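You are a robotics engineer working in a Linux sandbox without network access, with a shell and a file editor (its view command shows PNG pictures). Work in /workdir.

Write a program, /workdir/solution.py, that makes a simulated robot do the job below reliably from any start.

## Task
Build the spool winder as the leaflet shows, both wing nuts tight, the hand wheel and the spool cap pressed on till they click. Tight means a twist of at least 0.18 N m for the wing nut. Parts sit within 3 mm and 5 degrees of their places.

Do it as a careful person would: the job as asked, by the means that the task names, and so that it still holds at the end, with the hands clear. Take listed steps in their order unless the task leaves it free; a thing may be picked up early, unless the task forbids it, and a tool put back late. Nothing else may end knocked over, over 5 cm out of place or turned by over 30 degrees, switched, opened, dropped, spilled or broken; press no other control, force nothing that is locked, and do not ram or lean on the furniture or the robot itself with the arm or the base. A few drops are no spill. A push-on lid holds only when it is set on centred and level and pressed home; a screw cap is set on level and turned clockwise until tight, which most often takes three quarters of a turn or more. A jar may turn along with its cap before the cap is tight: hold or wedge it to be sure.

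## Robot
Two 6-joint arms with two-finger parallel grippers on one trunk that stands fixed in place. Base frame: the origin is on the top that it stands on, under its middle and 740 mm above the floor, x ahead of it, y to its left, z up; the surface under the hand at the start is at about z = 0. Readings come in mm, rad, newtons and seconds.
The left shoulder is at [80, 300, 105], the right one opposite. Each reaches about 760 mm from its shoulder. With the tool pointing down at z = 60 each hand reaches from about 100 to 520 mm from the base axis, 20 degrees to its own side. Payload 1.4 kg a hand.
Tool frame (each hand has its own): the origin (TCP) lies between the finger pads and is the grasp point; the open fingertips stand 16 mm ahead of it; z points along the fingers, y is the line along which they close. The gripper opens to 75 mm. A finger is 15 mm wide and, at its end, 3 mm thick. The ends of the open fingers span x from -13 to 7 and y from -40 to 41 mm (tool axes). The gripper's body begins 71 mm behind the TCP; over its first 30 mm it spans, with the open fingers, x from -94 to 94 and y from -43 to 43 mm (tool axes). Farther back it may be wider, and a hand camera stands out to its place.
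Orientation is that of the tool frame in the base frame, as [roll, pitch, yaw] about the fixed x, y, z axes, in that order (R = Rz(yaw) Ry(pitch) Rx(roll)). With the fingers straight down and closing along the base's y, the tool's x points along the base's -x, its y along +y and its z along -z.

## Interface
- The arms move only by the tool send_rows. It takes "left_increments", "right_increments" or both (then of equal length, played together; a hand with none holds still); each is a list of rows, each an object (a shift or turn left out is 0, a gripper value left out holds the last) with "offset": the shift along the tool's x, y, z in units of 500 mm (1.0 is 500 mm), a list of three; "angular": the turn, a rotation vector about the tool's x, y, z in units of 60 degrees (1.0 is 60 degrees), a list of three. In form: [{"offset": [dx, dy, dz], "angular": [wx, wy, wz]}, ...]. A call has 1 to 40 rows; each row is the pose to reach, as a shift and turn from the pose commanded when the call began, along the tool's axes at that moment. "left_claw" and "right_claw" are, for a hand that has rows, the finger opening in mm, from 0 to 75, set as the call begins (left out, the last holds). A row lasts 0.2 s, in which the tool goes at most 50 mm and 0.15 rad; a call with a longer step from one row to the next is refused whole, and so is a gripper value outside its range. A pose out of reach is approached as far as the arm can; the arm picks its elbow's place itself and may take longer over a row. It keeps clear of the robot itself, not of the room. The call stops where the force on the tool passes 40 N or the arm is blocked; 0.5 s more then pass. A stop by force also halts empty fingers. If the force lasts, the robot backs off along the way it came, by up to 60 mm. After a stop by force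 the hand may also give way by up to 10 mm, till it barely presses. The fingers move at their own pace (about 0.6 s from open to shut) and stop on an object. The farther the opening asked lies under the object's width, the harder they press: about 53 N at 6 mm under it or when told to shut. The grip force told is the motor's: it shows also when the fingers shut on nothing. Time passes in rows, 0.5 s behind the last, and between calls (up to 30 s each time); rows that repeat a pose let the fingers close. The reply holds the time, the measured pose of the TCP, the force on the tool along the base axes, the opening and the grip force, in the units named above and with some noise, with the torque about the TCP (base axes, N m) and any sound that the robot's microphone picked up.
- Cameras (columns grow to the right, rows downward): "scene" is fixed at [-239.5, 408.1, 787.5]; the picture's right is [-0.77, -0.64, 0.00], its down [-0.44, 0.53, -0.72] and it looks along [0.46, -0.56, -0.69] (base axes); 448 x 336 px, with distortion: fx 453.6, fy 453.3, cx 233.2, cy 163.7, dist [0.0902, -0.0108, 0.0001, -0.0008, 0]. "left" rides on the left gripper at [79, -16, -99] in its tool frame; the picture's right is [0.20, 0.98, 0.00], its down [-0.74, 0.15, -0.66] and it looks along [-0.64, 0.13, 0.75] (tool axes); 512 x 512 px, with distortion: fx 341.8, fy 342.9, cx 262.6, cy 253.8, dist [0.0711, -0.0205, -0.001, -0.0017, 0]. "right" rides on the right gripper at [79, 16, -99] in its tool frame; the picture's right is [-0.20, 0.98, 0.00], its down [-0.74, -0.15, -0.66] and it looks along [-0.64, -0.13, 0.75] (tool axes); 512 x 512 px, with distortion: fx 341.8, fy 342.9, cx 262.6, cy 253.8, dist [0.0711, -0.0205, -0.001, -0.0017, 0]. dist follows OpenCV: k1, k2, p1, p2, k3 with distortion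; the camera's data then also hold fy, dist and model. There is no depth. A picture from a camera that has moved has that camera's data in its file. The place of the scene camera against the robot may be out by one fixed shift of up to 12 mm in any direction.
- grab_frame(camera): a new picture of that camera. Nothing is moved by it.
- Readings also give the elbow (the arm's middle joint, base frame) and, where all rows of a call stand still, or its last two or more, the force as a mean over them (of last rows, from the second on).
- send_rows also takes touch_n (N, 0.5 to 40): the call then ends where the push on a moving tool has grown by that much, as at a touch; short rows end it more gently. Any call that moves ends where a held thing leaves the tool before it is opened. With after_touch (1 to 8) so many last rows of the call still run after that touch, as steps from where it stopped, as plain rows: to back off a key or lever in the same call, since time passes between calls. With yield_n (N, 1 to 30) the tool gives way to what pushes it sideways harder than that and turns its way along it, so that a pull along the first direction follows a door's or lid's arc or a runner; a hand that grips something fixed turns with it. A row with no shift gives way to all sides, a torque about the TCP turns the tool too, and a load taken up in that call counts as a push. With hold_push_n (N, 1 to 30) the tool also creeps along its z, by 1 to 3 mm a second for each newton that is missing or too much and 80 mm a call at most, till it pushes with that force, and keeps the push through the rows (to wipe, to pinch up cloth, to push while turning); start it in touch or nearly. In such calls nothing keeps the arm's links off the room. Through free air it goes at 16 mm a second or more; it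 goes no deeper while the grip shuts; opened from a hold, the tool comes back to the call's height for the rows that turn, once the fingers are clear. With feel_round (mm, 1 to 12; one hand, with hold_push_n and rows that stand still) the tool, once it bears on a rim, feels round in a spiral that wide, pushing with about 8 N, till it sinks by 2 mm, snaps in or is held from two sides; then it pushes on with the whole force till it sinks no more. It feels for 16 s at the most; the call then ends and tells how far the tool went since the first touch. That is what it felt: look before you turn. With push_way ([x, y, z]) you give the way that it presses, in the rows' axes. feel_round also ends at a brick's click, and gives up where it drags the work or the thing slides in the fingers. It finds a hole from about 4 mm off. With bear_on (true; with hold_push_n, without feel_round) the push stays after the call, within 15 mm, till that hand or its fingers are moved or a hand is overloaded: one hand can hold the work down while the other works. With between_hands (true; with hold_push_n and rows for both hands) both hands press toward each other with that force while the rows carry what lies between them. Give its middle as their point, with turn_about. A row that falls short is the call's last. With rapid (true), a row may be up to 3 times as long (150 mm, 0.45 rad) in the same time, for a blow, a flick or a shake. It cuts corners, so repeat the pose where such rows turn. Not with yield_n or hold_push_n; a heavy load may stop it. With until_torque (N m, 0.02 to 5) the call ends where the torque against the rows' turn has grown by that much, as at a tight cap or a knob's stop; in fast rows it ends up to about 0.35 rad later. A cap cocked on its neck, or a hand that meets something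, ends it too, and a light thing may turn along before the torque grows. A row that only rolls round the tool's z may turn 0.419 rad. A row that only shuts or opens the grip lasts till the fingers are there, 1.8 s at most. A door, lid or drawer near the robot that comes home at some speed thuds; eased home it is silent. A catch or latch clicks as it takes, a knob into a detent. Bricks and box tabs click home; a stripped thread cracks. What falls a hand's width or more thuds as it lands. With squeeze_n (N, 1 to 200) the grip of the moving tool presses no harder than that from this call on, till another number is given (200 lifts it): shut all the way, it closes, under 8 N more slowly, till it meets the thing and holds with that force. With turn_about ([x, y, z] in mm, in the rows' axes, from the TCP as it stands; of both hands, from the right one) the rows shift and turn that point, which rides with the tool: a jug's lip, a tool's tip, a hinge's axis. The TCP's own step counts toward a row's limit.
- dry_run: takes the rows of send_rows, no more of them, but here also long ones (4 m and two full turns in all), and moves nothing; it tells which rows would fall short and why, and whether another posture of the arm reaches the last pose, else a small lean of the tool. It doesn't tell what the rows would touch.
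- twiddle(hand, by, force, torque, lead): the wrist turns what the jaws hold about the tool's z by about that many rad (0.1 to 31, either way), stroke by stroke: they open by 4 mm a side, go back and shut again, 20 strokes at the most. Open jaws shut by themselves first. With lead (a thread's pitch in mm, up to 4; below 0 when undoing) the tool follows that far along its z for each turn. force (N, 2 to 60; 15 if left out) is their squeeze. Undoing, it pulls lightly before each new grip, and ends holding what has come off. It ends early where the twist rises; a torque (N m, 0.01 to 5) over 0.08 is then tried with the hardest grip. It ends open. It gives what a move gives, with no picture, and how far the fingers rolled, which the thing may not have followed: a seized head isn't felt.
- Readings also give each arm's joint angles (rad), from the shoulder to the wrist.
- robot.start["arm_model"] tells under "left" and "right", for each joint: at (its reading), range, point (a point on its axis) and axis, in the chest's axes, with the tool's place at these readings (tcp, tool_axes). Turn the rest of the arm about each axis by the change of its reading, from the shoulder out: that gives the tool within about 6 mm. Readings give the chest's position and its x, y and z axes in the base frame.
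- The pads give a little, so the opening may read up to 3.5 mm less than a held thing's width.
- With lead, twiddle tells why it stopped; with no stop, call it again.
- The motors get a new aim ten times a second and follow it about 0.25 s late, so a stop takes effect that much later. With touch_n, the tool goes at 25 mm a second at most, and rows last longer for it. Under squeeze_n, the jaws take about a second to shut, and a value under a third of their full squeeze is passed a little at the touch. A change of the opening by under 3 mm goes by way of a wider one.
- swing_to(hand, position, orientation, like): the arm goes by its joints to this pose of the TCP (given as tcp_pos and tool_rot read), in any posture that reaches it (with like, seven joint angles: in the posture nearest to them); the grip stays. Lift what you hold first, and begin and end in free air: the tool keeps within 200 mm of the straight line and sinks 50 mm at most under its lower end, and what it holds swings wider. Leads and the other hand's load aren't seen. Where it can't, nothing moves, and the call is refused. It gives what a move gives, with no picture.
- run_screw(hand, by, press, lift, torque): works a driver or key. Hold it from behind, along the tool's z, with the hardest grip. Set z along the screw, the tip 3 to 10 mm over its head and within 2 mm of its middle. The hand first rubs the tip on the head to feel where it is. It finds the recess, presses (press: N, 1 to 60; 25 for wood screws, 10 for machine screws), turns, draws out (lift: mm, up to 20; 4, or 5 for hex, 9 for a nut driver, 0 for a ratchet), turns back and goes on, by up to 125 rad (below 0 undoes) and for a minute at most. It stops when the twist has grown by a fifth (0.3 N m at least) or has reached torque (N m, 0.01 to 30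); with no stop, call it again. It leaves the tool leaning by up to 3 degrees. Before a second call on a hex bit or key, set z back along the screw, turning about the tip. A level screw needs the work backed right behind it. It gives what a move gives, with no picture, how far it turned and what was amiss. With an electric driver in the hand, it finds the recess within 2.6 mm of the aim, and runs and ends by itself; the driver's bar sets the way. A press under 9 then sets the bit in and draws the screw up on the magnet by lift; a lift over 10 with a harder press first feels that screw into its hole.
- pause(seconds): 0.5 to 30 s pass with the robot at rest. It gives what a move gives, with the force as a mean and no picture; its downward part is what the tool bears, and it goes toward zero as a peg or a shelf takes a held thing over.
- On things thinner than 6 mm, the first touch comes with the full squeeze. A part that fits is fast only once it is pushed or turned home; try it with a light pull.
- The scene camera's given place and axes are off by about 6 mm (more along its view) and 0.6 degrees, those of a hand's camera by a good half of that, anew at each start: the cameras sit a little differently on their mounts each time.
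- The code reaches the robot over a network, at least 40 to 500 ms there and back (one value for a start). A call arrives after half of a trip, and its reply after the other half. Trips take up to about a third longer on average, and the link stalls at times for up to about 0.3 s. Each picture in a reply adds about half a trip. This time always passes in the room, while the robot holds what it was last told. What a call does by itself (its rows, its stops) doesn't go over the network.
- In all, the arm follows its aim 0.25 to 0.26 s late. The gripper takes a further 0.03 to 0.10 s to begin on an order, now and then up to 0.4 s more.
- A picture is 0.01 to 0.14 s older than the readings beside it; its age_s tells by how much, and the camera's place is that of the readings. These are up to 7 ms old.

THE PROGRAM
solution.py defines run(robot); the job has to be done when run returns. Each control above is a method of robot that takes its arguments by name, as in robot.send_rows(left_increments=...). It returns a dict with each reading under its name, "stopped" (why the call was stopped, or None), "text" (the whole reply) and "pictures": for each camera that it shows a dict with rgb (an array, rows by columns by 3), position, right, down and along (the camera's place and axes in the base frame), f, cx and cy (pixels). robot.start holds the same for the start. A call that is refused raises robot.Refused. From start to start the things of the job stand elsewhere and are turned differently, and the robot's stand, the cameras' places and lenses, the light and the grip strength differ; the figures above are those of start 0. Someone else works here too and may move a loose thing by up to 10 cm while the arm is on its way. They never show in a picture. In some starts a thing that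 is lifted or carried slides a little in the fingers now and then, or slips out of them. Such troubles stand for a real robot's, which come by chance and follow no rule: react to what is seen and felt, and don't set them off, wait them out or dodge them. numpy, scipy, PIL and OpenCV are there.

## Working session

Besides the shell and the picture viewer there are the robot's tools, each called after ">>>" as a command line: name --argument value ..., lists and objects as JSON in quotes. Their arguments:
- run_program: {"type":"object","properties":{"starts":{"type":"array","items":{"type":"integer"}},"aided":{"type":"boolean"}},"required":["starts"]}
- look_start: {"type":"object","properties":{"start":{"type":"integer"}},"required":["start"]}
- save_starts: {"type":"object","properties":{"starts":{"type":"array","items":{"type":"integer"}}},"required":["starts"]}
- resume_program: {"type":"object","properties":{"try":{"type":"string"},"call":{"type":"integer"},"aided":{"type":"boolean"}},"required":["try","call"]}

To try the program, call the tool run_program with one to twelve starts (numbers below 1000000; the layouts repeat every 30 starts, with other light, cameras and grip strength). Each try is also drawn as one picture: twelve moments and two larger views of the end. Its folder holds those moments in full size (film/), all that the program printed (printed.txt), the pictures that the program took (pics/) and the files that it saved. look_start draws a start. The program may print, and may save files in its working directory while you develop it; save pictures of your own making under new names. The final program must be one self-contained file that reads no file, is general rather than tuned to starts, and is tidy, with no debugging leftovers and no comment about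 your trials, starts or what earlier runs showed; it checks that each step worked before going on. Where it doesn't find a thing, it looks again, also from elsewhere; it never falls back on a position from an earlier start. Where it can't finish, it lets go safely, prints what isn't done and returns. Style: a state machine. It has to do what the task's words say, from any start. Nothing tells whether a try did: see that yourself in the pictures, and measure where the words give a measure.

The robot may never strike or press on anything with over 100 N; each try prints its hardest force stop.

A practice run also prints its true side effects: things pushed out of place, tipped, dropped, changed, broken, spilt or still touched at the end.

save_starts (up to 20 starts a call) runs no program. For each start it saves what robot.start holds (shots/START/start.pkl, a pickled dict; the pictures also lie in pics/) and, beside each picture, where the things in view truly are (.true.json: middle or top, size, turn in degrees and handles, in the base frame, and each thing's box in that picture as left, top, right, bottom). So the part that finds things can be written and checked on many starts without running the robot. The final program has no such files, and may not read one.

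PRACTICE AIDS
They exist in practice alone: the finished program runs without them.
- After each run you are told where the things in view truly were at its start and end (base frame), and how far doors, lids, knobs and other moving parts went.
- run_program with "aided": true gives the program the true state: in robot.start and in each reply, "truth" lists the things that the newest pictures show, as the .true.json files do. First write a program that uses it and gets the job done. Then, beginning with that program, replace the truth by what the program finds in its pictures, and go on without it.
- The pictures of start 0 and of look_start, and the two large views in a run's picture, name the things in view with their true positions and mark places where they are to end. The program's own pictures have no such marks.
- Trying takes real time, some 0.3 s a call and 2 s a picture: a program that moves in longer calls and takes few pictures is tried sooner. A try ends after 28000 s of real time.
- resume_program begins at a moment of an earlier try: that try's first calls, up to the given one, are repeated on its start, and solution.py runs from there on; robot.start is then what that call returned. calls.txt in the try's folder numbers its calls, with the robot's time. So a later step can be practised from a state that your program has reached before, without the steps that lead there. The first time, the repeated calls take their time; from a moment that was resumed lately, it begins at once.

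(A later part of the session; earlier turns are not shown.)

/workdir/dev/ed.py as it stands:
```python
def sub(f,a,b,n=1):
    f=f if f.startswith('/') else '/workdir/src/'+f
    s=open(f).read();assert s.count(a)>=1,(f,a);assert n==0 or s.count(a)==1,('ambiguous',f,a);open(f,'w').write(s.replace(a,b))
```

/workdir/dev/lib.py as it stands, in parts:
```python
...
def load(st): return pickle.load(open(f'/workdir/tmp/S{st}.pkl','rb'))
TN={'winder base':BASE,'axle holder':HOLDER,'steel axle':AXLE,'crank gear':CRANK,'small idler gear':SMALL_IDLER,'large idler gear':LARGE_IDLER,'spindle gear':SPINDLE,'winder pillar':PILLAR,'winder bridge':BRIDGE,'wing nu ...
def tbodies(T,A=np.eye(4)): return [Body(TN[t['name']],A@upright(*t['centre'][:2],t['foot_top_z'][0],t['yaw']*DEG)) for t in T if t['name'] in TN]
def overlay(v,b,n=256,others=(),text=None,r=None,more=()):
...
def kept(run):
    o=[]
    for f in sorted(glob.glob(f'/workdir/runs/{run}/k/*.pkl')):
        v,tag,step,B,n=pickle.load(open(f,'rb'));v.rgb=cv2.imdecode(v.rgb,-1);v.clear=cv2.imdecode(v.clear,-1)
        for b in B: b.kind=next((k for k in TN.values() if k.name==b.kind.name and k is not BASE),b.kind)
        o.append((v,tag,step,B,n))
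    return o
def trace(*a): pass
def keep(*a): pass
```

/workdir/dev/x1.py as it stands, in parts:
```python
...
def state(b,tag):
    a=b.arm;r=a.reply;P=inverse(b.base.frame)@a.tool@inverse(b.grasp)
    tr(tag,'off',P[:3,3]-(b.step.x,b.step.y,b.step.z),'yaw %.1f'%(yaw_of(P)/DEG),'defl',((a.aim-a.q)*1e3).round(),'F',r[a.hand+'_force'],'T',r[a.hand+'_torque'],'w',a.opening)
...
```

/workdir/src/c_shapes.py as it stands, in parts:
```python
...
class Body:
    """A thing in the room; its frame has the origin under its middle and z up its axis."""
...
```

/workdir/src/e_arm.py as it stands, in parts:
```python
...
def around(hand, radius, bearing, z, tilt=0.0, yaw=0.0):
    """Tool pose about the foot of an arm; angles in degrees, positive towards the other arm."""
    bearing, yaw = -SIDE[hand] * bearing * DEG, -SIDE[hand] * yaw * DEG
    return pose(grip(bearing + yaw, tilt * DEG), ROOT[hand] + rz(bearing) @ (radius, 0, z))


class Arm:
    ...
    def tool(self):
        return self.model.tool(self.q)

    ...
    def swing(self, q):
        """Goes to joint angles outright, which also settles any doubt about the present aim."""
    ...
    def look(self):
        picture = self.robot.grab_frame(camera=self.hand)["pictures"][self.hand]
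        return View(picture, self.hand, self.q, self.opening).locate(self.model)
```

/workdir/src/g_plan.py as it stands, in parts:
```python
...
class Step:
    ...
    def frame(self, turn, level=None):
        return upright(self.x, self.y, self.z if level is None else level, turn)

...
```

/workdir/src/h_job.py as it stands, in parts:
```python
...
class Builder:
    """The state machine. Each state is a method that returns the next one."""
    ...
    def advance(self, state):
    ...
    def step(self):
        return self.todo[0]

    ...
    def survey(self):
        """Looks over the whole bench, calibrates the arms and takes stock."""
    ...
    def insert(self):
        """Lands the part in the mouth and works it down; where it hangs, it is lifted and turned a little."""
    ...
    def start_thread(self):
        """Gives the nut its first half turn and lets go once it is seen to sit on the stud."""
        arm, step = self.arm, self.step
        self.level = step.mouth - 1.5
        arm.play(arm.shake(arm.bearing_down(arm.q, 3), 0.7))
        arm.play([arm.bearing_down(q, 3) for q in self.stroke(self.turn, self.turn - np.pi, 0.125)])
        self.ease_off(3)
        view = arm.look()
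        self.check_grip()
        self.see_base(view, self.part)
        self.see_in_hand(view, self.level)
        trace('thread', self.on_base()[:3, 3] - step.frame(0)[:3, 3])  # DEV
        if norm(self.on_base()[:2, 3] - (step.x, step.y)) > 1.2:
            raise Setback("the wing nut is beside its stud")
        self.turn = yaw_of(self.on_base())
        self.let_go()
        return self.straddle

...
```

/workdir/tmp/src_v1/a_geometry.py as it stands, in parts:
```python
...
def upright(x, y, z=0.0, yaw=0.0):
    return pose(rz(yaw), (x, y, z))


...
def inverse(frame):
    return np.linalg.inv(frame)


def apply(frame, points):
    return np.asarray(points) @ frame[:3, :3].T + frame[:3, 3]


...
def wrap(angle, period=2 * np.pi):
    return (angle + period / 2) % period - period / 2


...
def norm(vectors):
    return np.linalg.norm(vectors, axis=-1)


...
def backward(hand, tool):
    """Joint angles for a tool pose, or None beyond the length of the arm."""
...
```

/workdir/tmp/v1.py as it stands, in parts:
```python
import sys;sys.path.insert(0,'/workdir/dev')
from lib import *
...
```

```bash
cd /workdir && cat > dev/harness.py <<'E'
"""dev wrapper: logs, checkpoints, resume, cached surveys"""
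import sys,os,pickle,traceback,time,copy,io,glob
sys.path.insert(0,'/workdir/dev')
import lib
from lib import *
cv2.setNumThreads(1)
KINDS={k.name:k for k in vars(lib).values() if isinstance(k,Kind)}
def fixkind(k): return KINDS.get(k.name,k) if k.name!='base' or len(k.solids)==len(BASE.solids) else k
class Proxy:
    def __init__(s,r): s.r=r;s.n=0;s.start=r.start;s.Refused=r.Refused;s.t=r.start['t'];s.truth=[];s.tbase=None
    def __getattr__(s,k):
        f=getattr(s.r,k)
        def g(**kw):
            if time.time()>s.end: raise SystemExit('wall limit')
            s.n+=1;o=f(**kw);s.t=o.get('t',s.t)
            if o.get('truth'):
                s.truth=o['truth'];s.tbase=next((t for t in s.truth if t['name']=='winder base'),s.tbase)
            extra=[l for l in o['text'].split('\n') if l and not l.startswith(('t:','left_','right_','chest'))] if k not in('grab_frame','dry_run') else []
            if extra or o['stopped']: lib.trace('  !!',k,o['stopped'],extra)
            return o
        return g
def dump(b):
    d=dict(b.__dict__);del d['robot'];d['todo']=(len(b.todo),b.todo[0].turns if b.todo else None);d['arm']=b.arm.hand;d['arms']=[{k:v for k,v in a.__dict__.items() if k not in('robot','reply')} for a in b.arms]
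    return {k:(('state',v.__name__) if hasattr(v,'__self__') else v) for k,v in d.items()}
def restore(b,d):
    d=dict(d)
    for a,s in zip(b.arms,d.pop('arms')): a.__dict__.update(s)
    if 'holding' not in d: d['holding']=True;d['todo']=(d['todo'],LEAFLET[-d['todo']].turns)
    b.__dict__.update({k:(getattr(b,v[1]) if isinstance(v,tuple) and v and isinstance(v[0],str) and v[0]=='state' else v) for k,v in d.items()})
    b.todo=list(LEAFLET[len(LEAFLET)-d['todo'][0]:]);b.arm=next(a for a in b.arms if a.hand==d['arm'])
    if b.todo and not b.todo[0].turns: b.todo[0]=replace(b.todo[0],turns=d['todo'][1])
    for x in b.room.bodies+[v for v in d.values() if isinstance(v,Body)]: x.kind=fixkind(x.kind)
def start_no(): return int(os.getcwd().split('start')[-1].split('_')[0])
def packed(view):
    v=copy.copy(view);v.rgb=cv2.imencode('.png',view.rgb)[1];v.clear=cv2.imencode('.png',view.clear)[1];return v
def main(robot,cached=False,until=-1,hook=None,limit=40):
    out=open('out.txt','w',buffering=1);R=Proxy(robot);os.makedirs('k',exist_ok=True);cnt=[0];T0=time.time();R.end=T0+60*limit
    lib.trace=lambda *a:print('%4d %5.0f'%(R.n,R.t),*a,file=out)
    def keep(view,tag,*bodies):
        pickle.dump((packed(view),tag,len(LEAFLET)-len(b.todo),[Body(x.kind,x.frame) for x in bodies],R.n,R.truth),open('k/%03d.pkl'%cnt[0],'wb'));cnt[0]+=1
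        if R.tbase and tag in('hand','seat','square','slipped'):
            B=upright(*R.tbase['centre'][:2],0,R.tbase['yaw']*DEG)@b.step.frame(0);kind=CRANK if tag=='square' else b.step.kind
            c=[t for t in R.truth if TN.get(t['name']) is kind]
            if c:
                t=min(c,key=lambda t:norm(np.array(t['centre'])-(bodies[0].place if bodies else view.tool[:3,3])))
                lib.trace('      TRUE',apply(inverse(B),(*t['centre'][:2],t['foot_top_z'][0])),'yaw',wrap(t['yaw']-R.tbase['yaw'],360),'tilt',t['tilt'],'| mine',apply(inverse(b.base.frame@b.step.frame(0)),bodies[0].place) if bodies else '')
    lib.keep=keep
    lib.keep_survey=lambda views,models:pickle.dump(([packed(v) for v in views],models),open('survey.pkl','wb'))
    b=lib.Builder(R);state=b.survey;st=start_no()
    if robot.start['t']>1:
        c=[(round(abs(float(f.split('_t')[-1][:-4])-robot.start['t']),1),-os.path.getmtime(f),f) for f in glob.glob(f'/workdir/runs/*_start{st}/cp_*.pkl')+glob.glob(f'/workdir/runs/*_start{st}_*/cp_*.pkl')]
        f=min(c)[2];name,R.n,d=pickle.load(open(f,'rb'));restore(b,d);state=getattr(b,name);lib.trace('resumed',f,min(c)[0])
    elif cached and st<12:
        M=pickle.load(open('/workdir/tmp/models.pkl','rb'))[st];b.room=pickle.load(open(f'/workdir/tmp/R{st}.pkl','rb'))
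        for x in b.room.bodies: x.kind=fixkind(x.kind)
        for a in b.arms: a.model=M[a.hand];a.swing(backward(a.hand,around(a.hand,*PARKED)))
        b.base=next(x for x in b.room.bodies if x.kind is BASE);state=b.choose
    try:
        while state and len(b.todo)>until:
            if b.room and state.__name__ in('choose','align','tighten','straddle','recover'): pickle.dump((state.__name__,R.n,dump(b)),open('cp_%02d_%s_c%d_t%.1f.pkl'%(len(LEAFLET)-len(b.todo),state.__name__,R.n,R.t),'wb'))
            if hook: state=hook(b,state)
            if state: state=b.advance(state)
    except SystemExit as e: lib.trace('ABORT',e)
    except Exception: lib.trace('CRASH',traceback.format_exc())
    lib.trace('END todo',len(b.todo),'cpu %.0f wall %.0f'%(time.process_time(),time.time()-T0));print('left',len(b.todo))
E
python - <<'E'
import sys; sys.path.insert(0,'/workdir/dev')
from ed import sub
sub('/workdir/dev/lib.py',"v,tag,step,B,n=pickle.load(open(f,'rb'));","v,tag,step,B,n,*tr=pickle.load(open(f,'rb'));v.truth=tr[0] if tr else [];")
sub('/workdir/dev/lib.py',"def keep(*a): pass","""def keep(*a): pass
def keep_survey(*a): pass
def surveyed(run):
    V,M=pickle.load(open(f'/workdir/runs/{run}/survey.pkl','rb'))
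    for v in V: v.rgb=cv2.imdecode(v.rgb,-1);v.clear=cv2.imdecode(v.clear,-1)
    return V,M""")
E
cat > solution.py <<'E'
import sys; sys.path.insert(0,'/workdir/dev')
import harness
def hook(b,st):
    if b.setbacks>3: raise SystemExit('setbacks')
    return st
def run(robot): harness.main(robot,cached=True,hook=hook,limit=30)
E
cat tmp/v1.py
```

```text
import sys;sys.path.insert(0,'/workdir/dev')
from lib import *
K=kept(sys.argv[1]);tags=sys.argv[2].split(',');steps=eval(sys.argv[3]) if len(sys.argv)>3 else range(99)
ims=[];seen=set()
for v,tag,step,B,n in K:
    if tag in tags and step in steps and B and ((tag,step) not in seen or len(sys.argv)>4):
        seen.add((tag,step));ims.append(overlay(v,B[0],320,others=B,text=f'{step} {tag} c{n}',more=B[1:],r=150 if B[0].kind.radius<40 else 256))
print(len(ims));save(tile(ims[:20],5))
```

>>> resume_program --try "013_start11" --call 265 --aided true

```text
start 11: the program ran to its end; ended at 1323 s after 354 calls; force stops 0; side effects: none; picture: runs/017_start11/film.png
truly, at the start (base frame, mm): winder base middle [341.0, -237.0, 23.0], turned -95.0 degrees; steel axle middle [255.0, -391.0, 21.0], turned -90.0 degrees; steel axle middle [255.0, -423.0, 21.0], turned -90.0 degrees; steel axle middle [255.0, -487.0, 21.0], turned -90.0 degrees; crank gear middle [210.0, -224.0, 18.0], turned 47.0 degrees; small idler gear middle [196.0, 50.0, 8.0], turned -86.0 degrees; large idler gear middle [210.0, -17.0, 8.0], turned -163.0 degrees; spindle gear middle [339.0, 23.0, 33.0], turned -126.0 degrees; winder pillar middle [414.0, 5.0, 8.0], turned 97.0 degrees; winder pillar middle [249.0, -155.0, 8.0], turned -121.0 degrees; winder bridge middle [450.0, -271.0, 4.0], turned -90.0 degrees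; spool collar middle [322.0, -514.0, 4.0], turned -77.0 degrees; empty sample spool middle [360.0, -433.0, 13.0], turned -58.0 degrees; guide roller middle [206.0, -533.0, 7.0], turned -78.0 degrees; wing nut middle [145.0, 105.0, 8.0], turned 178.0 degrees; wing nut middle [320.0, 112.0, 8.0], turned 68.0 degrees
truly, at the end (base frame, mm): winder base middle [340.0, -237.0, 23.0], turned -95.0 degrees; steel axle middle [357.0, -257.0, 21.0], turned -61.0 degrees; crank gear middle [363.0, -183.0, 32.0], turned 88.0 degrees; small idler gear middle [360.0, -223.0, 22.0], turned -84.0 degrees; large idler gear middle [357.0, -256.0, 22.0], turned 176.0 degrees; spindle gear middle [354.0, -291.0, 47.0], turned 174.0 degrees; winder bridge middle [358.0, -238.0, 34.0], turned -95.0 degrees; spool collar middle [354.0, -291.0, 42.0], turned 38.0 degrees; empty sample spool middle [353.0, -291.0, 59.0], turned -33.0 degrees; guide post middle [62.0, -427.0, 32.0], turned 67.0 degrees; guide roller middle [206.0, -533.0, 7.0], turned -78.0 degrees; wing nut middle [367.0, -139.0, 46.0], turned -90.0 degrees; wing nut middle [350.0, -338.0, 46.0], turned 52.0 degrees; hand wheel middle [363.0, -183.0, 61.0], turned -91.0 degrees; spool cap middle [354.0, -291.0, 79.0], turned -31.0 degrees; axle holder middle [252.0, -456.0, 7.0], turned -90.0 degrees
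pick: the arm fell short
pick: the arm fell short
pick: the arm fell short
pick: the arm fell short
left 2
```

```bash
cd /workdir && wc -l runs/017_start11/out.txt && cut -c1-190 runs/017_start11/out.txt | sed -n 1,135p
```

```text
600 runs/017_start11/out.txt
 265   503 resumed /workdir/runs/013_start11/cp_10_insert_c265_t502.5.pkl 0.2
 266   505   !! send_rows None ["right joints allow a turn about the tool's z of: [3.491, -0.698]"]
 266   505 landed 1.58 [-0.3, -1.0, 3.7]
 267   507   !! send_rows None ["right joints allow a turn about the tool's z of: [3.491, -0.698]"]
 267   507    sunk [ 1.27 -1.07 42.12] [2.1, 0.5, 2.5]
 268   508   !! send_rows None ["right joints allow a turn about the tool's z of: [3.491, -0.698]"]
 268   508    sunk [ 2.81 -0.44 41.02] [-0.3, 0.5, 5.6]
 268   508    nudge 1
 269   509   !! send_rows None ["right joints allow a turn about the tool's z of: [3.491, -0.698]"]
 270   512   !! send_rows None ["right joints allow a turn about the tool's z of: [3.491, -0.698]"]
 271   514   !! send_rows None ["right joints allow a turn about the tool's z of: [3.491, -0.698]"]
 271   514    sunk [ 0.78 -1.49 33.58] [0.3, 0.1, 0.0]
 272   516   !! send_rows None ["right joints allow a turn about the tool's z of: [3.491, -0.698]"]
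 272   516    sunk [ 0.11 -1.03 25.31] [0.5, -0.4, 0.6]
 273   517   !! send_rows None ["right joints allow a turn about the tool's z of: [3.491, -0.698]"]
 273   517    sunk [ 1.03 -1.61 15.39] [0.2, -0.6, -0.2]
 274   519   !! send_rows None ["right joints allow a turn about the tool's z of: [3.491, -0.698]"]
 274   519    sunk [-0.75 -0.7  14.01] [0.9, -0.5, 6.1]
 274   519    nudge -2
 275   520   !! send_rows None ["right joints allow a turn about the tool's z of: [3.491, -0.698]"]
 276   523   !! send_rows None ["right joints allow a turn about the tool's z of: [3.491, -0.698]"]
 277   524   !! send_rows None ["right joints allow a turn about the tool's z of: [3.491, -0.698]"]
 277   524    sunk [ 0.74 -1.   11.67] [1.2, 0.6, 2.9]
 278   526   !! send_rows None ["right joints allow a turn about the tool's z of: [3.491, -0.698]"]
 278   526    sunk [ 0.49 -0.89  8.52] [0.1, 1.1, 5.0]
 279   528   !! send_rows None ["right joints allow a turn about the tool's z of: [3.491, -0.698]"]
 279   528    sunk [ 0.52 -0.85  6.63] [-0.5, 1.6, 6.5]
 280   530   !! send_rows None ["right joints allow a turn about the tool's z of: [3.491, -0.698]"]
 280   530    sunk [ 0.49 -0.73  6.46] [-0.3, 1.8, 7.5]
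 280   530    nudge 1.5
 281   530   !! send_rows None ["right joints allow a turn about the tool's z of: [3.491, -0.698]"]
 282   533   !! send_rows None ["right joints allow a turn about the tool's z of: [3.491, -0.698]"]
 283   535   !! send_rows None ["right joints allow a turn about the tool's z of: [3.491, -0.698]"]
 283   535    sunk [-0.14  0.15  2.74] [-0.1, -0.4, 1.4]
 284   537   !! send_rows None ["right joints allow a turn about the tool's z of: [3.491, -0.698]"]
 284   537    sunk [-0.66 -0.01 -0.86] [-0.2, -0.7, 2.5]
 285   538   !! send_rows None ["right joints allow a turn about the tool's z of: [3.491, -0.698]"]
 285   538    pressed 4 [-0.81 -0.12 -0.87] [-0.4, -0.2, 3.2] False
 286   541   !! send_rows None ["right joints allow a turn about the tool's z of: [3.491, -0.698]"]
 287   542   !! send_rows None ["right joints allow a turn about the tool's z of: [3.491, -0.698]"]
 288   544   !! send_rows None ["right joints allow a turn about the tool's z of: [3.491, -0.698]"]
 289   544    base [ 0.11 -0.27 -0.09] yaw -0.00 z 0.31 0.6
 289   544    on seat [-0.03 -0.1   0.56] 0.84
 289   544       TRUE [-0.57  0.02  0.5 ] yaw 0.0 tilt 0 | mine [-0.03 -0.1   0.56]
 289   544 VERIFY bridge 0.56 0.84
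 289   544 == wing nut right [142.5 104.    0. ] cost 0.7 tilt 10 turn -150 
 290   548   !! send_rows None ["right joints allow a turn about the tool's z of: [3.491, -0.698]"]
 291   554   !! send_rows None ["right joints allow a turn about the tool's z of: [0.698, -3.491]"]
 292   554 seen [ 0.98  2.79 -0.  ] yaw -7.0 0.73 0.67
 293   557   !! send_rows None ["right joints allow a turn about the tool's z of: [0.524, -3.665]"]
 294   559   !! send_rows None ["right joints allow a turn about the tool's z of: [0.524, -3.665]"]
 294   559 closed 12.4 off [-0.84 -0.9  -0.74] [-0.32 -0.92 -0.88]
 295   560   !! send_rows None ["right joints allow a turn about the tool's z of: [0.524, -3.491]"]
 296   566   !! send_rows None ["right joints allow a turn about the tool's z of: [3.665, -0.349]"]
 297   566    in hand [0.51 0.2  0.03] [-0.   -0.06  0.  ] 0.71
 297   566       TRUE [ 0.02  0.36 21.6 ] yaw 36.0 tilt 1 | mine [ 0.22 -0.58 20.62]
 297   566    base [ 0.11 -0.2  -0.19] yaw -0.06 z -0.16 0.86
 298   570   !! send_rows None ["right joints allow a turn about the tool's z of: [3.665, -0.349]"]
 299   570    base [-0.33  0.56 -0.04] yaw 0.05 z -0.18 0.9
 299   570    miss [ 0.34 -0.63  0.  ] gap 2.32
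 300   573   !! send_rows None ["right joints allow a turn about the tool's z of: [3.665, -0.349]"]
 301   573    base [-0.38  0.39  0.09] yaw 0.11 z -0.04 0.9
 301   573    miss [0.6  0.04 0.  ] gap 2.42
 302   577   !! send_rows None ["right joints allow a turn about the tool's z of: [3.665, -0.349]"]
 303   577    base [ 0.57 -0.88  0.12] yaw -0.10 z 0.11 0.93
 303   577    miss [ 0.82 -0.07  0.  ] gap 2.41
 304   580   !! send_rows None ["right joints allow a turn about the tool's z of: [3.665, -0.349]"]
 305   580    base [-0.02  0.08  0.12] yaw -0.03 z 0.25 0.9
 305   580    miss [-0.21 -0.5   0.  ] gap 2.46
 306   582   !! send_rows None ["right joints allow a turn about the tool's z of: [3.665, -0.349]"]
 306   582 landed -2.44 [-0.9, 1.2, 2.8]
 307   585   !! send_rows None ["right joints allow a turn about the tool's z of: [3.665, -0.349]"]
 308   591   !! send_rows None ["right joints allow a turn about the tool's z of: [0.349, -3.84]"]
 309   594   !! send_rows None ["right joints allow a turn about the tool's z of: [0.349, -3.665]"]
 310   594    base [ 2.25 -0.72 -0.32] yaw -0.32 z -0.15 0.79
 310   594    in hand [-0.95  0.14  0.94] [ 0.  0. -0.] 0.79
 310   594       TRUE [0.02 0.36 5.6 ] yaw -141.0 tilt 0 | mine [0.39 0.5  5.9 ]
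 310   594 thread [0.39 0.5  5.9 ]
 311   595   !! send_rows None ["right joints allow a turn about the tool's z of: [0.349, -3.665]"]
 312   597   !! send_rows None ["right joints allow a turn about the tool's z of: [0.349, -3.665]"]
 312   597 straddle right 3.0 tilt 0 210 30
 313   598   !! send_rows None ["right joints allow a turn about the tool's z of: [0.349, -3.665]"]
 314   605   !! send_rows None ["right joints allow a turn about the tool's z of: [3.665, -0.524]"]
 315   605    base [-0.58  0.86  0.32] yaw 0.00 z 0.14 0.82
 316   609   !! send_rows None ["right joints allow a turn about the tool's z of: [3.665, -0.524]"]
 317   609    base [-0.18 -0.06  0.16] yaw 0.03 z 0.27 0.87
 317   609    on seat [ 0.  -0.   6.1] 0.74
 317   609       TRUE [0.02 0.36 5.6 ] yaw -141.0 tilt 0 | mine [ 0.  -0.   6.1]
 318   611   !! send_rows None ["right joints allow a turn about the tool's z of: [3.665, -0.524]"]
 318   611 regrip 6.1 [-0.14 -0.04 -1.04] 12.4
 319   617   !! send_rows None ["right joints allow a turn about the tool's z of: [0.524, -3.665]"]
 319   617    wound [0.92 0.75 4.25] 0.05
 320   618   !! send_rows None ["right joints allow a turn about the tool's z of: [0.524, -3.665]"]
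 321   626   !! send_rows None ["right joints allow a turn about the tool's z of: [3.665, -0.524]"]
 322   626    base [ 0.1  -0.61 -0.17] yaw -0.04 z 0.10 0.86
 322   626    on seat [ 0.01 -0.03  5.77] 0.8
 322   626       TRUE [0.02 0.36 5.6 ] yaw 39.0 tilt 0 | mine [ 0.01 -0.03  5.77]
 323   629   !! send_rows None ["right joints allow a turn about the tool's z of: [3.665, -0.524]"]
 324   630   !! send_rows None ["right joints allow a turn about the tool's z of: [3.665, -0.524]"]
 324   630 regrip 5.77 [-0.24 -0.52 -1.77] 12.4
 325   636   !! send_rows None ["right joints allow a turn about the tool's z of: [0.524, -3.665]"]
 325   636    wound [0.29 0.05 3.67] 0.05
 326   638   !! send_rows None ["right joints allow a turn about the tool's z of: [0.524, -3.665]"]
 327   645   !! send_rows None ["right joints allow a turn about the tool's z of: [3.665, -0.524]"]
 328   645    base [-0.88  0.09 -0.15] yaw -0.17 z -0.05 0.76
 328   645    on seat [-0.01  0.03  5.2 ] 0.84
 328   645       TRUE [ 0.11 -0.64  4.6 ] yaw -139.0 tilt 0 | mine [-0.01  0.03  5.2 ]
 329   649   !! send_rows None ["right joints allow a turn about the tool's z of: [3.665, -0.524]"]
 330   650   !! send_rows None ["right joints allow a turn about the tool's z of: [3.665, -0.524]"]
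 330   650 regrip 5.2 [ 0.84  0.85 -1.36] 12.2
 331   656   !! send_rows None ["right joints allow a turn about the tool's z of: [0.524, -3.665]"]
 331   656    wound [0.14 0.65 3.23] 0.06
 332   657   !! send_rows None ["right joints allow a turn about the tool's z of: [0.524, -3.665]"]
 333   665   !! send_rows None ["right joints allow a turn about the tool's z of: [3.665, -0.524]"]
 334   665    base [0.07 0.41 0.09] yaw 0.10 z 0.03 0.72
 334   665    on seat [-0.    0.01  4.64] 0.74
 334   665       TRUE [ 0.11 -0.64  4.6 ] yaw 42.0 tilt 0 | mine [-0.    0.01  4.64]
 335   667   !! send_rows None ["right joints allow a turn about the tool's z of: [3.665, -0.524]"]
 335   667 regrip 4.64 [ 0.35  0.26 -1.06] 12.2
 336   673   !! send_rows None ["right joints allow a turn about the tool's z of: [0.524, -3.665]"]
 336   673    wound [0.6  0.52 3.02] 0.02
 337   674   !! send_rows None ["right joints allow a turn about the tool's z of: [0.524, -3.665]"]
 338   682   !! send_rows None ["right joints allow a turn about the tool's z of: [3.665, -0.524]"]
 339   682    base [-0.33 -0.22  0.19] yaw 0.02 z 0.20 0.78
 339   682    on seat [-0.02  0.05  4.04] 0.74
 339   682       TRUE [ 0.11 -0.64  3.6 ] yaw -138.0 tilt 0 | mine [-0.02  0.05  4.04]
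 340   683   !! send_rows None ["right joints allow a turn about the tool's z of: [3.665, -0.524]"]
 340   683 regrip 4.04 [-0.1   0.44 -1.02] 12.2
 341   690   !! send_rows None ["right joints allow a turn about the tool's z of: [0.524, -3.665]"]
 341   690    wound [0.37 1.14 2.37] 0.03
 342   691   !! send_rows None ["right joints allow a turn about the tool's z of: [0.524, -3.665]"]
 343   698   !! send_rows None ["right joints allow a turn about the tool's z of: [3.665, -0.524]"]
 344   698    base [0.05 0.31 0.03] yaw 0.07 z 0.21 0.78
 344   698    on seat [-0.02  0.06  3.63] 0.75
 344   698       TRUE [ 0.11 -0.64  3.6 ] yaw 43.0 tilt 0 | mine [-0.02  0.06  3.63]
```

```bash
cd /workdir && sed -i "s/not l.startswith(('t:','left_','right_','chest'))/not l.startswith(('t:','left_','right_','chest')) and 'joints allow' not in l/" dev/harness.py && sed -i '/joints allow a turn about the tool.s z of: \[[-0-9., ]*\]"\]$/d' runs/017_start11/out.txt && awk '$1>344' runs/017_start11/out.txt | grep -v "wound\|   base\|on seat\|TRUE" | cut -c1-170 | sed 's/  */ /g' | awk '$1<525'
```

```text
 345 700 regrip 3.63 [ 1.28 -0.39 -0.89] 12.2
 350 717 regrip 3.15 [ 0.52 -0.17 -1.02] 12.2
 355 734 regrip 2.53 [ 0.6 -0.27 -1.08] 12.2
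 360 751 regrip 2.23 [ 0.06 0.51 -1.58] 12.2
 365 768 regrip 1.75 [-0.28 -0.3 -1.65] 12.2
 370 785 regrip 1.09 [ 1.12 0.11 -0.23] 12.2
 376 804 regrip 0.55 [ 2.56 -1.22 -0.9 ] 11.9
 378 807 tighten 204 -155.7 [ 0.18 -0.64 -1.78] [ -2. 91. 42. -23. -77. 12.] [-2.2, -1.1, 20.0] [0.05, 0.05, 0.06]
 379 808 tighten 198 -161.3 [ 0.07 -0.58 -1.86] [ -3. 90. 43. -34. -74. 19.] [-1.9, -0.2, 19.0] [0.0, 0.1, 0.07]
 380 808 tighten 192 -167.2 [ 0.22 -0.5 -1.84] [ -5. 88. 44. -45. -72. 19.] [0.3, 0.9, 20.9] [0.01, 0.07, 0.09]
 381 810 tighten 186 -172.7 [ 0.25 -0.48 -1.99] [ -7. 89. 41. -51. -70. 27.] [-2.5, -0.8, 19.2] [-0.01, -0.07, 0.22]
 382 810 tighten 184 -174.7 [ 0.16 -0.46 -1.96] [ -4. 84. 46. -59. -68. 27.] [-0.5, -0.8, 20.5] [0.02, 0.05, 0.15]
 383 811 tighten 178 179.6 [ 0.24 -0.39 -1.95] [ -8. 87. 43. -63. -63. 31.] [-0.1, -0.7, 19.0] [-0.07, 0.12, 0.18]
 384 812 tighten 176 177.9 [ 0.15 -0.37 -2. ] [ -5. 84. 43. -66. -61. 37.] [-1.4, -0.3, 18.3] [0.03, -0.07, 0.22]
 385 813 tighten 174 175.8 [ 0.14 -0.53 -2.05] [ -6. 81. 46. -71. -59. 35.] [-2.4, 0.2, 18.4] [0.01, -0.04, 0.25]
 386 814 tighten 172 174.4 [ 0.06 -0.43 -1.97] [ -7. 85. 41. -69. -59. 43.] [0.2, 0.0, 18.3] [0.0, 0.24, 0.24]
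 387 815 tighten 170 172.5 [ 0.06 -0.45 -2.08] [ -8. 87. 37. -68. -58. 45.] [0.5, -0.9, 18.8] [-0.01, 0.22, 0.25]
 388 816 tighten 168 170.4 [ 0.03 -0.42 -2.08] [-10. 86. 37. -69. -58. 42.] [-0.4, -1.1, 18.8] [0.04, 0.1, 0.29]
 389 817 tighten 166 168.5 [ 0.11 -0.49 -2.11] [-10. 85. 39. -73. -56. 43.] [-0.8, 0.4, 18.7] [0.02, 0.02, 0.3]
 390 818 tighten 164 166.3 [ 0.03 -0.36 -2.1 ] [-10. 80. 46. -80. -56. 39.] [1.5, -0.1, 19.5] [0.08, 0.07, 0.21]
 391 819 tighten 162 164.9 [ 0.19 -0.29 -2.18] [-11. 83. 41. -78. -53. 50.] [-0.1, 0.0, 19.8] [-0.02, 0.11, 0.44]
 395 824 VERIFY wing nut 0.91 0.71
 395 824 == wing nut right [318.5 113.5 0. ] cost 0.6 tilt 18 turn -180 
 398 830 seen [-1.05 1.21 0. ] yaw -0.0 0.66 0.62
 400 835 closed 12.4 off [1.03 0.05 1.85] [0.74 0.23 1.84]
 403 842 in hand [ 0.11 -0.14 0.04] [-0. 0.01 -0. ] 0.76
 405 845 miss [-0.03 -0.46 0. ] gap 2.23
 406 848 landed -2.14 [-2.4, -0.6, 2.3]
 410 859 in hand [-0.97 0.2 0.93] [-0. 0.01 -0. ] 0.65
 410 859 thread [ 0.77 -0.27 5.89]
 412 862 straddle right 4.1 tilt 10 0 -15
 418 872 regrip 6.47 [ 0.02 -0.67 -1.34] 12.4
 424 886 regrip 5.81 [2.14 0.32 0.95] 12.4
 429 903 regrip 5.34 [-0.32 1.03 0.66] 12.4
 434 920 regrip 4.94 [ 0.11 0.06 -0.08] 12.4
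 439 937 regrip 4.39 [0.82 0.31 0.3 ] 12.4
 444 953 regrip 4.01 [-0.54 0.9 0.14] 12.4
 449 970 regrip 3.43 [0.43 0.78 0.39] 12.4
 455 990 regrip 2.87 [1.41 1.69 0.61] 12.4
 460 1006 regrip 2.53 [0.13 0.52 0.34] 12.4
 465 1023 regrip 1.98 [0.56 0.4 0.55] 12.4
 471 1042 regrip 1.53 [1.4 1.65 0.93] 12.4
 476 1059 regrip 1.0 [0.9 0.34 0.27] 12.4
 481 1076 regrip 0.61 [-0.05 0.8 -0.2 ] 12.2
 483 1078 tighten 159 159.8 [-0.18 -0.27 -1.2 ] [ -1. 65. 57. -12. -19. 20.] [-0.6, -0.6, 18.1] [0.1, 0.02, 0.15]
 484 1079 tighten 153 154.3 [ 0.18 -0.3 -1.21] [ -2. 64. 58. -15. -19. 30.] [0.3, -0.8, 18.7] [0.1, 0.02, 0.22]
 485 1080 tighten 151 152.5 [ 0.11 -0.3 -1.31] [ 0. 64. 58. -14. -19. 33.] [0.3, -0.7, 17.8] [0.01, 0.1, 0.13]
 486 1081 tighten 145 146.6 [-0.08 -0.24 -1.44] [ -5. 64. 57. -14. -18. 34.] [-0.8, -0.9, 18.5] [0.04, 0.01, 0.29]
 487 1082 tighten 143 144.7 [ 0.31 -0.23 -1.44] [ -1. 63. 59. -15. -17. 38.] [0.8, 0.5, 18.7] [0.04, 0.03, 0.2]
 488 1083 tighten 141 142.5 [ 0.27 -0.19 -1.54] [ -2. 60. 60. -16. -18. 33.] [0.6, 0.7, 17.5] [-0.08, 0.07, 0.13]
 489 1084 tighten 135 137.2 [ 0.44 -0.2 -1.67] [ -3. 62. 59. -17. -12. 46.] [1.3, 0.2, 18.0] [0.11, 0.12, 0.29]
 490 1084 tighten 133 135.3 [ 0.44 -0.15 -1.68] [ -3. 61. 59. -15. -14. 46.] [0.6, 0.9, 19.5] [-0.08, 0.07, 0.23]
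 491 1086 tighten 131 133.1 [ 0.41 -0.2 -1.66] [ -4. 61. 59. -15. -15. 42.] [-0.1, -0.1, 16.3] [0.04, -0.05, 0.33]
 492 1086 tighten 129 131.5 [ 0.51 -0.23 -1.65] [ -4. 61. 59. -16. -13. 50.] [0.0, 0.9, 18.3] [-0.17, 0.02, 0.24]
 493 1087 tighten 127 129.2 [ 0.45 -0.28 -1.67] [ -5. 61. 59. -15. -15. 44.] [-1.0, -1.1, 16.6] [0.07, -0.04, 0.37]
 494 1088 tighten 125 127.7 [ 0.58 -0.23 -1.7 ] [ -5. 62. 58. -14. -13. 51.] [-0.1, -1.4, 18.8] [0.09, 0.07, 0.34]
 495 1089 tighten 123 125.8 [ 0.6 -0.27 -1.69] [ -6. 62. 58. -14. -12. 53.] [0.7, 1.0, 19.1] [0.02, 0.04, 0.4]
 499 1094 VERIFY wing nut 0.98 0.59
 499 1094 == collar right [ 323.5 -511. 0. ] cost 1.0 tilt 10 turn -150 
 502 1101 seen [-0.34 -0.48 -0. ] yaw 0.0 0.96 0.94
 504 1106 closed 34.3 off [ 0.82 -0.17 -1.27] [ 0.82 -0.34 -1.27]
 507 1114 in hand [ 0.64 -0.03 -0.13] [ 0. 0.08 -0. ] 0.83
 509 1117 miss [ 0.45 -0.43 0. ] gap 2.29
 511 1121 miss [-0.68 0.03 0. ] gap 2.37
 513 1124 miss [0.31 0.64 0. ] gap 2.24
 515 1127 miss [ 0.29 -0.26 0. ] gap 2.38
 516 1130 landed -4.6 [0.3, -0.2, 0.3]
 517 1131 sunk [ 0.98 0.26 24.36] [1.5, 0.9, 0.4]
 518 1133 sunk [-0.37 -0.49 13.62] [0.4, 0.2, 0.2]
 519 1135 sunk [0.6 0.3 7.07] [1.0, 0.0, 0.0]
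 520 1137 sunk [ 0.19 0.27 -0.32] [0.9, 0.2, 4.0]
 521 1139 pressed 4 [ 0.04 0.18 -0.42] [0.7, 0.4, 4.6] False
```

```bash
cd /workdir && awk '$1>=525' runs/017_start11/out.txt | grep -v "wound\|   base\|on seat" | cut -c1-250 | sed 's/  */ /g'; grep -i "click\|thud\|crack" runs/017_start11/calls.txt | head
```

```text
 525 1144 TRUE [0.57 0.65 0.6 ] yaw 133.0 tilt 0 | mine [ 0.05 0.04 -0.11]
 525 1144 VERIFY collar -0.11 0.77
 528 1149 square 3.1 0.66
 528 1149 TRUE [ 0.2 0.21 -25. ] yaw -179.0 tilt 0 | mine [ 0.61 -0.06 -0.03]
 528 1149 == hand wheel right [ 190. -355. 0.] cost 1.3 tilt 10 turn 3 
 530 1155 seen [-0.88 0.04 -0. ] yaw -0.4 0.76 0.94
 532 1161 closed 54.3 off [ 0.8 -1.24 0.29] [ 0.66 -0.89 -0.08]
 535 1166 in hand [ 0.33 0.02 -0.25] [-0.07 0.02 -0. ] 0.92
 535 1166 TRUE [ 0.2 0.21 23. ] yaw 3.0 tilt 1 | mine [ 0.99 0.49 23.64]
 537 1170 miss [-0.61 -0.84 0. ] gap 1.51
 539 1173 miss [2.01 0.52 0. ] gap 1.49
 541 1177 miss [0.46 0.23 0. ] gap 1.57
 542 1179 landed -5.02 [-1.3, -0.5, -0.4]
 543 1181 !! send_rows None ["right joints allow a turn about the tool's z of: [0.524, -3.665]", 'heard: snap']
 543 1181 sunk [ 0.86 -0.09 0.62] [2.3, 1.6, 3.0]
 544 1183 pressed 10 [ 1.22 -0.26 -0.04] [-0.9, 0.3, 9.9] False
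 545 1185 pressed 16 [ 1.24 -0.38 -0.47] [0.1, -0.2, 15.6] False
 546 1186 pressed 22 [ 1.32 -0.59 -0.96] [-1.2, -0.1, 21.8] False
 547 1188 pressed 28 [ 1.82 -3.32 -5.67] [-0.9, -0.3, 25.6] False
 548 1190 pressed 34 [ 2.38 -3.68 -6.4 ] [0.0, -0.1, 34.7] False
 552 1196 TRUE [0.2 0.21 1. ] yaw 4.0 tilt 0 | mine [ 0.14 -0.18 1.2 ]
 552 1196 VERIFY hand wheel 1.2 0.9
 552 1196 == spool right [ 359.5 -430.5 0. ] cost 0.0 tilt 10 turn 120 
 555 1201 seen [ 0.19 -0.06 0. ] yaw -0.0 0.93 0.83
 557 1207 closed 56.4 off [-0.77 -0.13 -1.85] [-0.59 0.19 -1.62]
 560 1212 in hand [-0.27 0.04 0.45] [-0.06 -0.35 -0. ] 0.84
 560 1212 TRUE [ 1.57 0.74 41. ] yaw 62.0 tilt 0 | mine [ 0.62 -0.5 41.79]
 562 1215 miss [-0.53 -0.04 0. ] gap 2.19
 564 1219 miss [0.19 0.34 0. ] gap 2.27
 565 1221 landed -4.52 [-0.6, -0.2, -0.6]
 566 1223 sunk [ 0.97 -0.9 16.49] [0.4, -0.1, -0.1]
 567 1225 sunk [ 0.26 -1.38 5.82] [0.6, 0.5, 0.8]
 568 1226 sunk [ 0.14 -1.47 1.05] [1.7, -0.4, 3.6]
 569 1228 pressed 4 [ 0.63 -1.55 0.82] [-1.2, 0.8, 3.4] False
 573 1233 TRUE [ 0.66 -0.34 1. ] yaw 62.0 tilt 0 | mine [ 0.2 -0.07 0.29]
 573 1233 VERIFY spool 0.29 0.72
 573 1233 == spool cap right [ 446. -441. 0.] cost 0.9 tilt 10 turn 105 
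 575 1238 seen [ 0.8 -0.03 -0. ] yaw 0.0 0.8 0.99
 577 1243 closed 24.6 off [ 0.55 -1.33 0.04] [ 0.55 -1.32 0.04]
 580 1248 in hand [ 0.34 -0.06 -0.34] [ 0.02 0.39 -0. ] 0.95
 582 1252 miss [-0.18 -0.66 0. ] gap 2.27
 584 1255 miss [-0.39 -0.37 0. ] gap 2.52
 585 1258 landed -4.13 [0.0, -0.2, 0.3]
 586 1260 sunk [0.56 0.7 0.09] [1.6, -0.2, 2.3]
 587 1261 !! send_rows None ["right joints allow a turn about the tool's z of: [2.094, -2.269]", 'heard: snap']
 587 1261 pressed 10 [ 0.24 0.64 -1.67] [0.6, 1.3, 7.9] False
 588 1263 pressed 16 [ 0.19 0.46 -2.17] [0.8, 0.4, 15.5] False
 589 1265 pressed 22 [ 0.79 0.23 -2.78] [-0.6, -0.3, 21.6] False
 590 1267 pressed 28 [ 0.26 -1.55 -6.92] [0.3, -0.5, 25.9] False
 591 1269 pressed 34 [ 1.01 -2.13 -7.87] [0.0, 0.4, 32.9] False
 595 1274 VERIFY spool cap -0.07 0.91
 595 1274 == guide post right [ 62. -427. 0.] cost 0.1 tilt 10 turn -135 
 597 1280 seen [ 0.76 1.08 -0. ] yaw -0.0 0.92 0.89
 598 1282 SETBACK pick the arm fell short
 602 1287 == guide post right [ 62.76 -425.92 -0. ] cost 1.0 tilt 0 turn 135 
 604 1293 seen [-0.37 -0.07 -0. ] yaw 0.0 0.91 0.88
 605 1295 SETBACK pick the arm fell short
 609 1300 == guide post right [ 62.39 -425.99 -0. ] cost 1.8 tilt 0 turn -105 
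 611 1307 seen [ 0.49 -0.74 -0. ] yaw 0.0 0.94 0.9
 612 1309 SETBACK pick the arm fell short
 616 1314 == guide post right [ 62.89 -426.73 -0. ] cost 2.1 tilt 0 turn 105 
 618 1321 seen [-0.56 0.8 0. ] yaw -0.0 0.92 0.87
 619 1323 SETBACK pick the arm fell short
 619 1323 ABORT setbacks
 619 1323 END todo 2 cpu 23 wall 1468
```

```bash
cd /workdir && grep -n "TRUE\|on seat" runs/017_start11/out.txt | awk '$2>365 && $2<400 || $2>470 && $2<500' | cut -c1-150; awk '$1>=595' runs/017_start11/out.txt | cut -c1-250; tail -30 runs/017_start11/calls.txt | head -12; ls runs/017_start11 | grep "tighten\|17_"; python - <<'E'
import pickle,glob
for f in sorted(glob.glob('/workdir/runs/00[1-7]*/log.pkl')):
    n=0
    for l in pickle.load(open(f,'rb')):
        r=l.get('r') if isinstance(l,dict) else None
        if r and 'text' in r and ('short' in r['text'] or 'reach' in r['text']):
            print(f,[x for x in r['text'].split('\n') if 'short' in x or 'reach' in x],list(r.keys()));n+=1
            if n>1: break
E
```

```text
95: 369   783    on seat [-0.01  0.04  1.09] 0.75
96: 369   783       TRUE [ 0.11 -0.64  0.6 ] yaw -133.0 tilt 0 | mine [-0.01  0.04  1.09]
100: 374   800    on seat [-0.02  0.06  0.55] 0.75
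101: 374   800       TRUE [ 0.11 -0.64  0.6 ] yaw 47.0 tilt 0 | mine [-0.02  0.06  0.55]
118: 395   824    on seat [0.01 0.03 0.91] 0.71
119: 395   824       TRUE [ 0.11 -0.64  0.6 ] yaw 5.0 tilt 0 | mine [0.01 0.03 0.91]
192: 475  1057    on seat [0.02 0.05 1.  ] 0.7
193: 475  1057       TRUE [-0.26  0.76  0.6 ] yaw -6.0 tilt 0 | mine [0.02 0.05 1.  ]
197: 480  1074    on seat [0.03 0.07 0.61] 0.71
198: 480  1074       TRUE [-0.26  0.76  0.6 ] yaw 176.0 tilt 0 | mine [0.03 0.07 0.61]
214: 499  1094    on seat [0.07 0.03 0.98] 0.59
215: 499  1094       TRUE [-0.26  0.76  0.6 ] yaw 147.0 tilt 0 | mine [0.07 0.03 0.98]
 595  1274    base [ 0.19 -0.7   0.05] yaw -0.04 z 0.76 0.72
 595  1274    on seat [-0.03  0.02 -0.07] 0.91
 595  1274 VERIFY spool cap -0.07 0.91
 595  1274 == guide post right [  62. -427.    0.] cost 0.1 tilt 10 turn -135 
 597  1280 seen [ 0.76  1.08 -0.  ] yaw -0.0 0.92 0.89
 598  1282 SETBACK pick the arm fell short
 602  1287 == guide post right [  62.76 -425.92   -0.  ] cost 1.0 tilt 0 turn 135 
 604  1293 seen [-0.37 -0.07 -0.  ] yaw 0.0 0.91 0.88
 605  1295 SETBACK pick the arm fell short
 609  1300 == guide post right [  62.39 -425.99   -0.  ] cost 1.8 tilt 0 turn -105 
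 611  1307 seen [ 0.49 -0.74 -0.  ] yaw 0.0 0.94 0.9
 612  1309 SETBACK pick the arm fell short
 616  1314 == guide post right [  62.89 -426.73   -0.  ] cost 2.1 tilt 0 turn 105 
 618  1321 seen [-0.56  0.8   0.  ] yaw -0.0 0.92 0.87
 619  1323 SETBACK pick the arm fell short
 619  1323 ABORT setbacks
 619  1323 END todo 2 cpu 23 wall 1468
590 1267.2 s send_rows
591 1269.1 s send_rows
592 1271.2 s send_rows
593 1272.6 s send_rows
594 1274.3 s send_rows
595 1274.5 s grab_frame
596 1280.2 s send_rows
597 1280.5 s grab_frame
598 1282.0 s send_rows
599 1283.1 s send_rows
600 1284.8 s send_rows
601 1285.8 s send_rows
cp_11_tighten_c376_t804.2.pkl
cp_12_tighten_c481_t1075.5.pkl
cp_17_choose_c595_t1274.3.pkl
cp_17_choose_c602_t1286.7.pkl
cp_17_choose_c609_t1299.9.pkl
cp_17_choose_c616_t1313.5.pkl
cp_17_recover_c598_t1282.0.pkl
cp_17_recover_c605_t1294.6.pkl
cp_17_recover_c612_t1308.8.pkl
cp_17_recover_c619_t1322.9.pkl
/workdir/runs/006_start14/log.pkl ["right hand out of reach, approached as far as the arm can: row 3 (row 3: the arm would meet the robot's body; short by 1.0 mm and 0.07 rad)"] ['stopped', 'text', 't', 'left_tcp_pos', 'left_tool_rot', 'left_force', 'left_torque', 'left_gripper_width', 'left_gripper_force', 'left_joint angles', 'left_elbow', 'right_tcp_pos', 'right_tool_rot', 'right_force', 'right_torque', 'right_gripper_width', 'right_gripper_force', 'right_joint angles', 'right_elbow', 'right hand out of reach, approached as far as the arm can', "right joints allow a turn about the tool's z of", 'chest position', 'chest axes', 'truth']
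/workdir/runs/006_start14/log.pkl ["right hand out of reach, approached as far as the arm can: row 1 (row 1: the arm would meet the robot's body; short by 23.0 mm and 0.0 rad)"] ['stopped', 'text', 't', 'left_tcp_pos', 'left_tool_rot', 'left_force', 'left_torque', 'left_gripper_width', 'left_gripper_force', 'left_joint angles', 'left_elbow', 'right_tcp_pos', 'right_tool_rot', 'right_force', 'right_torque', 'right_gripper_width', 'right_gripper_force', 'right_joint angles', 'right_elbow', 'right hand out of reach, approached as far as the arm can', "right joints allow a turn about the tool's z of", 'chest position', 'chest axes', 'truth']
/workdir/runs/006_start6/log.pkl ["right hand out of reach, approached as far as the arm can: row 3 (row 3: the arm would meet the robot's body; short by 9.0 mm and 0.087 rad)"] ['stopped', 'text', 't', 'left_tcp_pos', 'left_tool_rot', 'left_force', 'left_torque', 'left_gripper_width', 'left_gripper_force', 'left_joint angles', 'left_elbow', 'right_tcp_pos', 'right_tool_rot', 'right_force', 'right_torque', 'right_gripper_width', 'right_gripper_force', 'right_joint angles', 'right_elbow', 'right hand out of reach, approached as far as the arm can', "right joints allow a turn about the tool's z of", 'chest position', 'chest axes', 'truth']
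/workdir/runs/006_start6/log.pkl ["right hand out of reach, approached as far as the arm can: row 1 (row 1: the arm would meet the robot's body; short by 24.0 mm and 0.0 rad)"] ['stopped', 'text', 't', 'left_tcp_pos', 'left_tool_rot', 'left_force', 'left_torque', 'left_gripper_width', 'left_gripper_force', 'left_joint angles', 'left_elbow', 'right_tcp_pos', 'right_tool_rot', 'right_force', 'right_torque', 'right_gripper_width', 'right_gripper_force', 'right_joint angles', 'right_elbow', 'right hand out of reach, approached as far as the arm can', "right joints allow a turn about the tool's z of", 'chest position', 'chest axes', 'truth']
```

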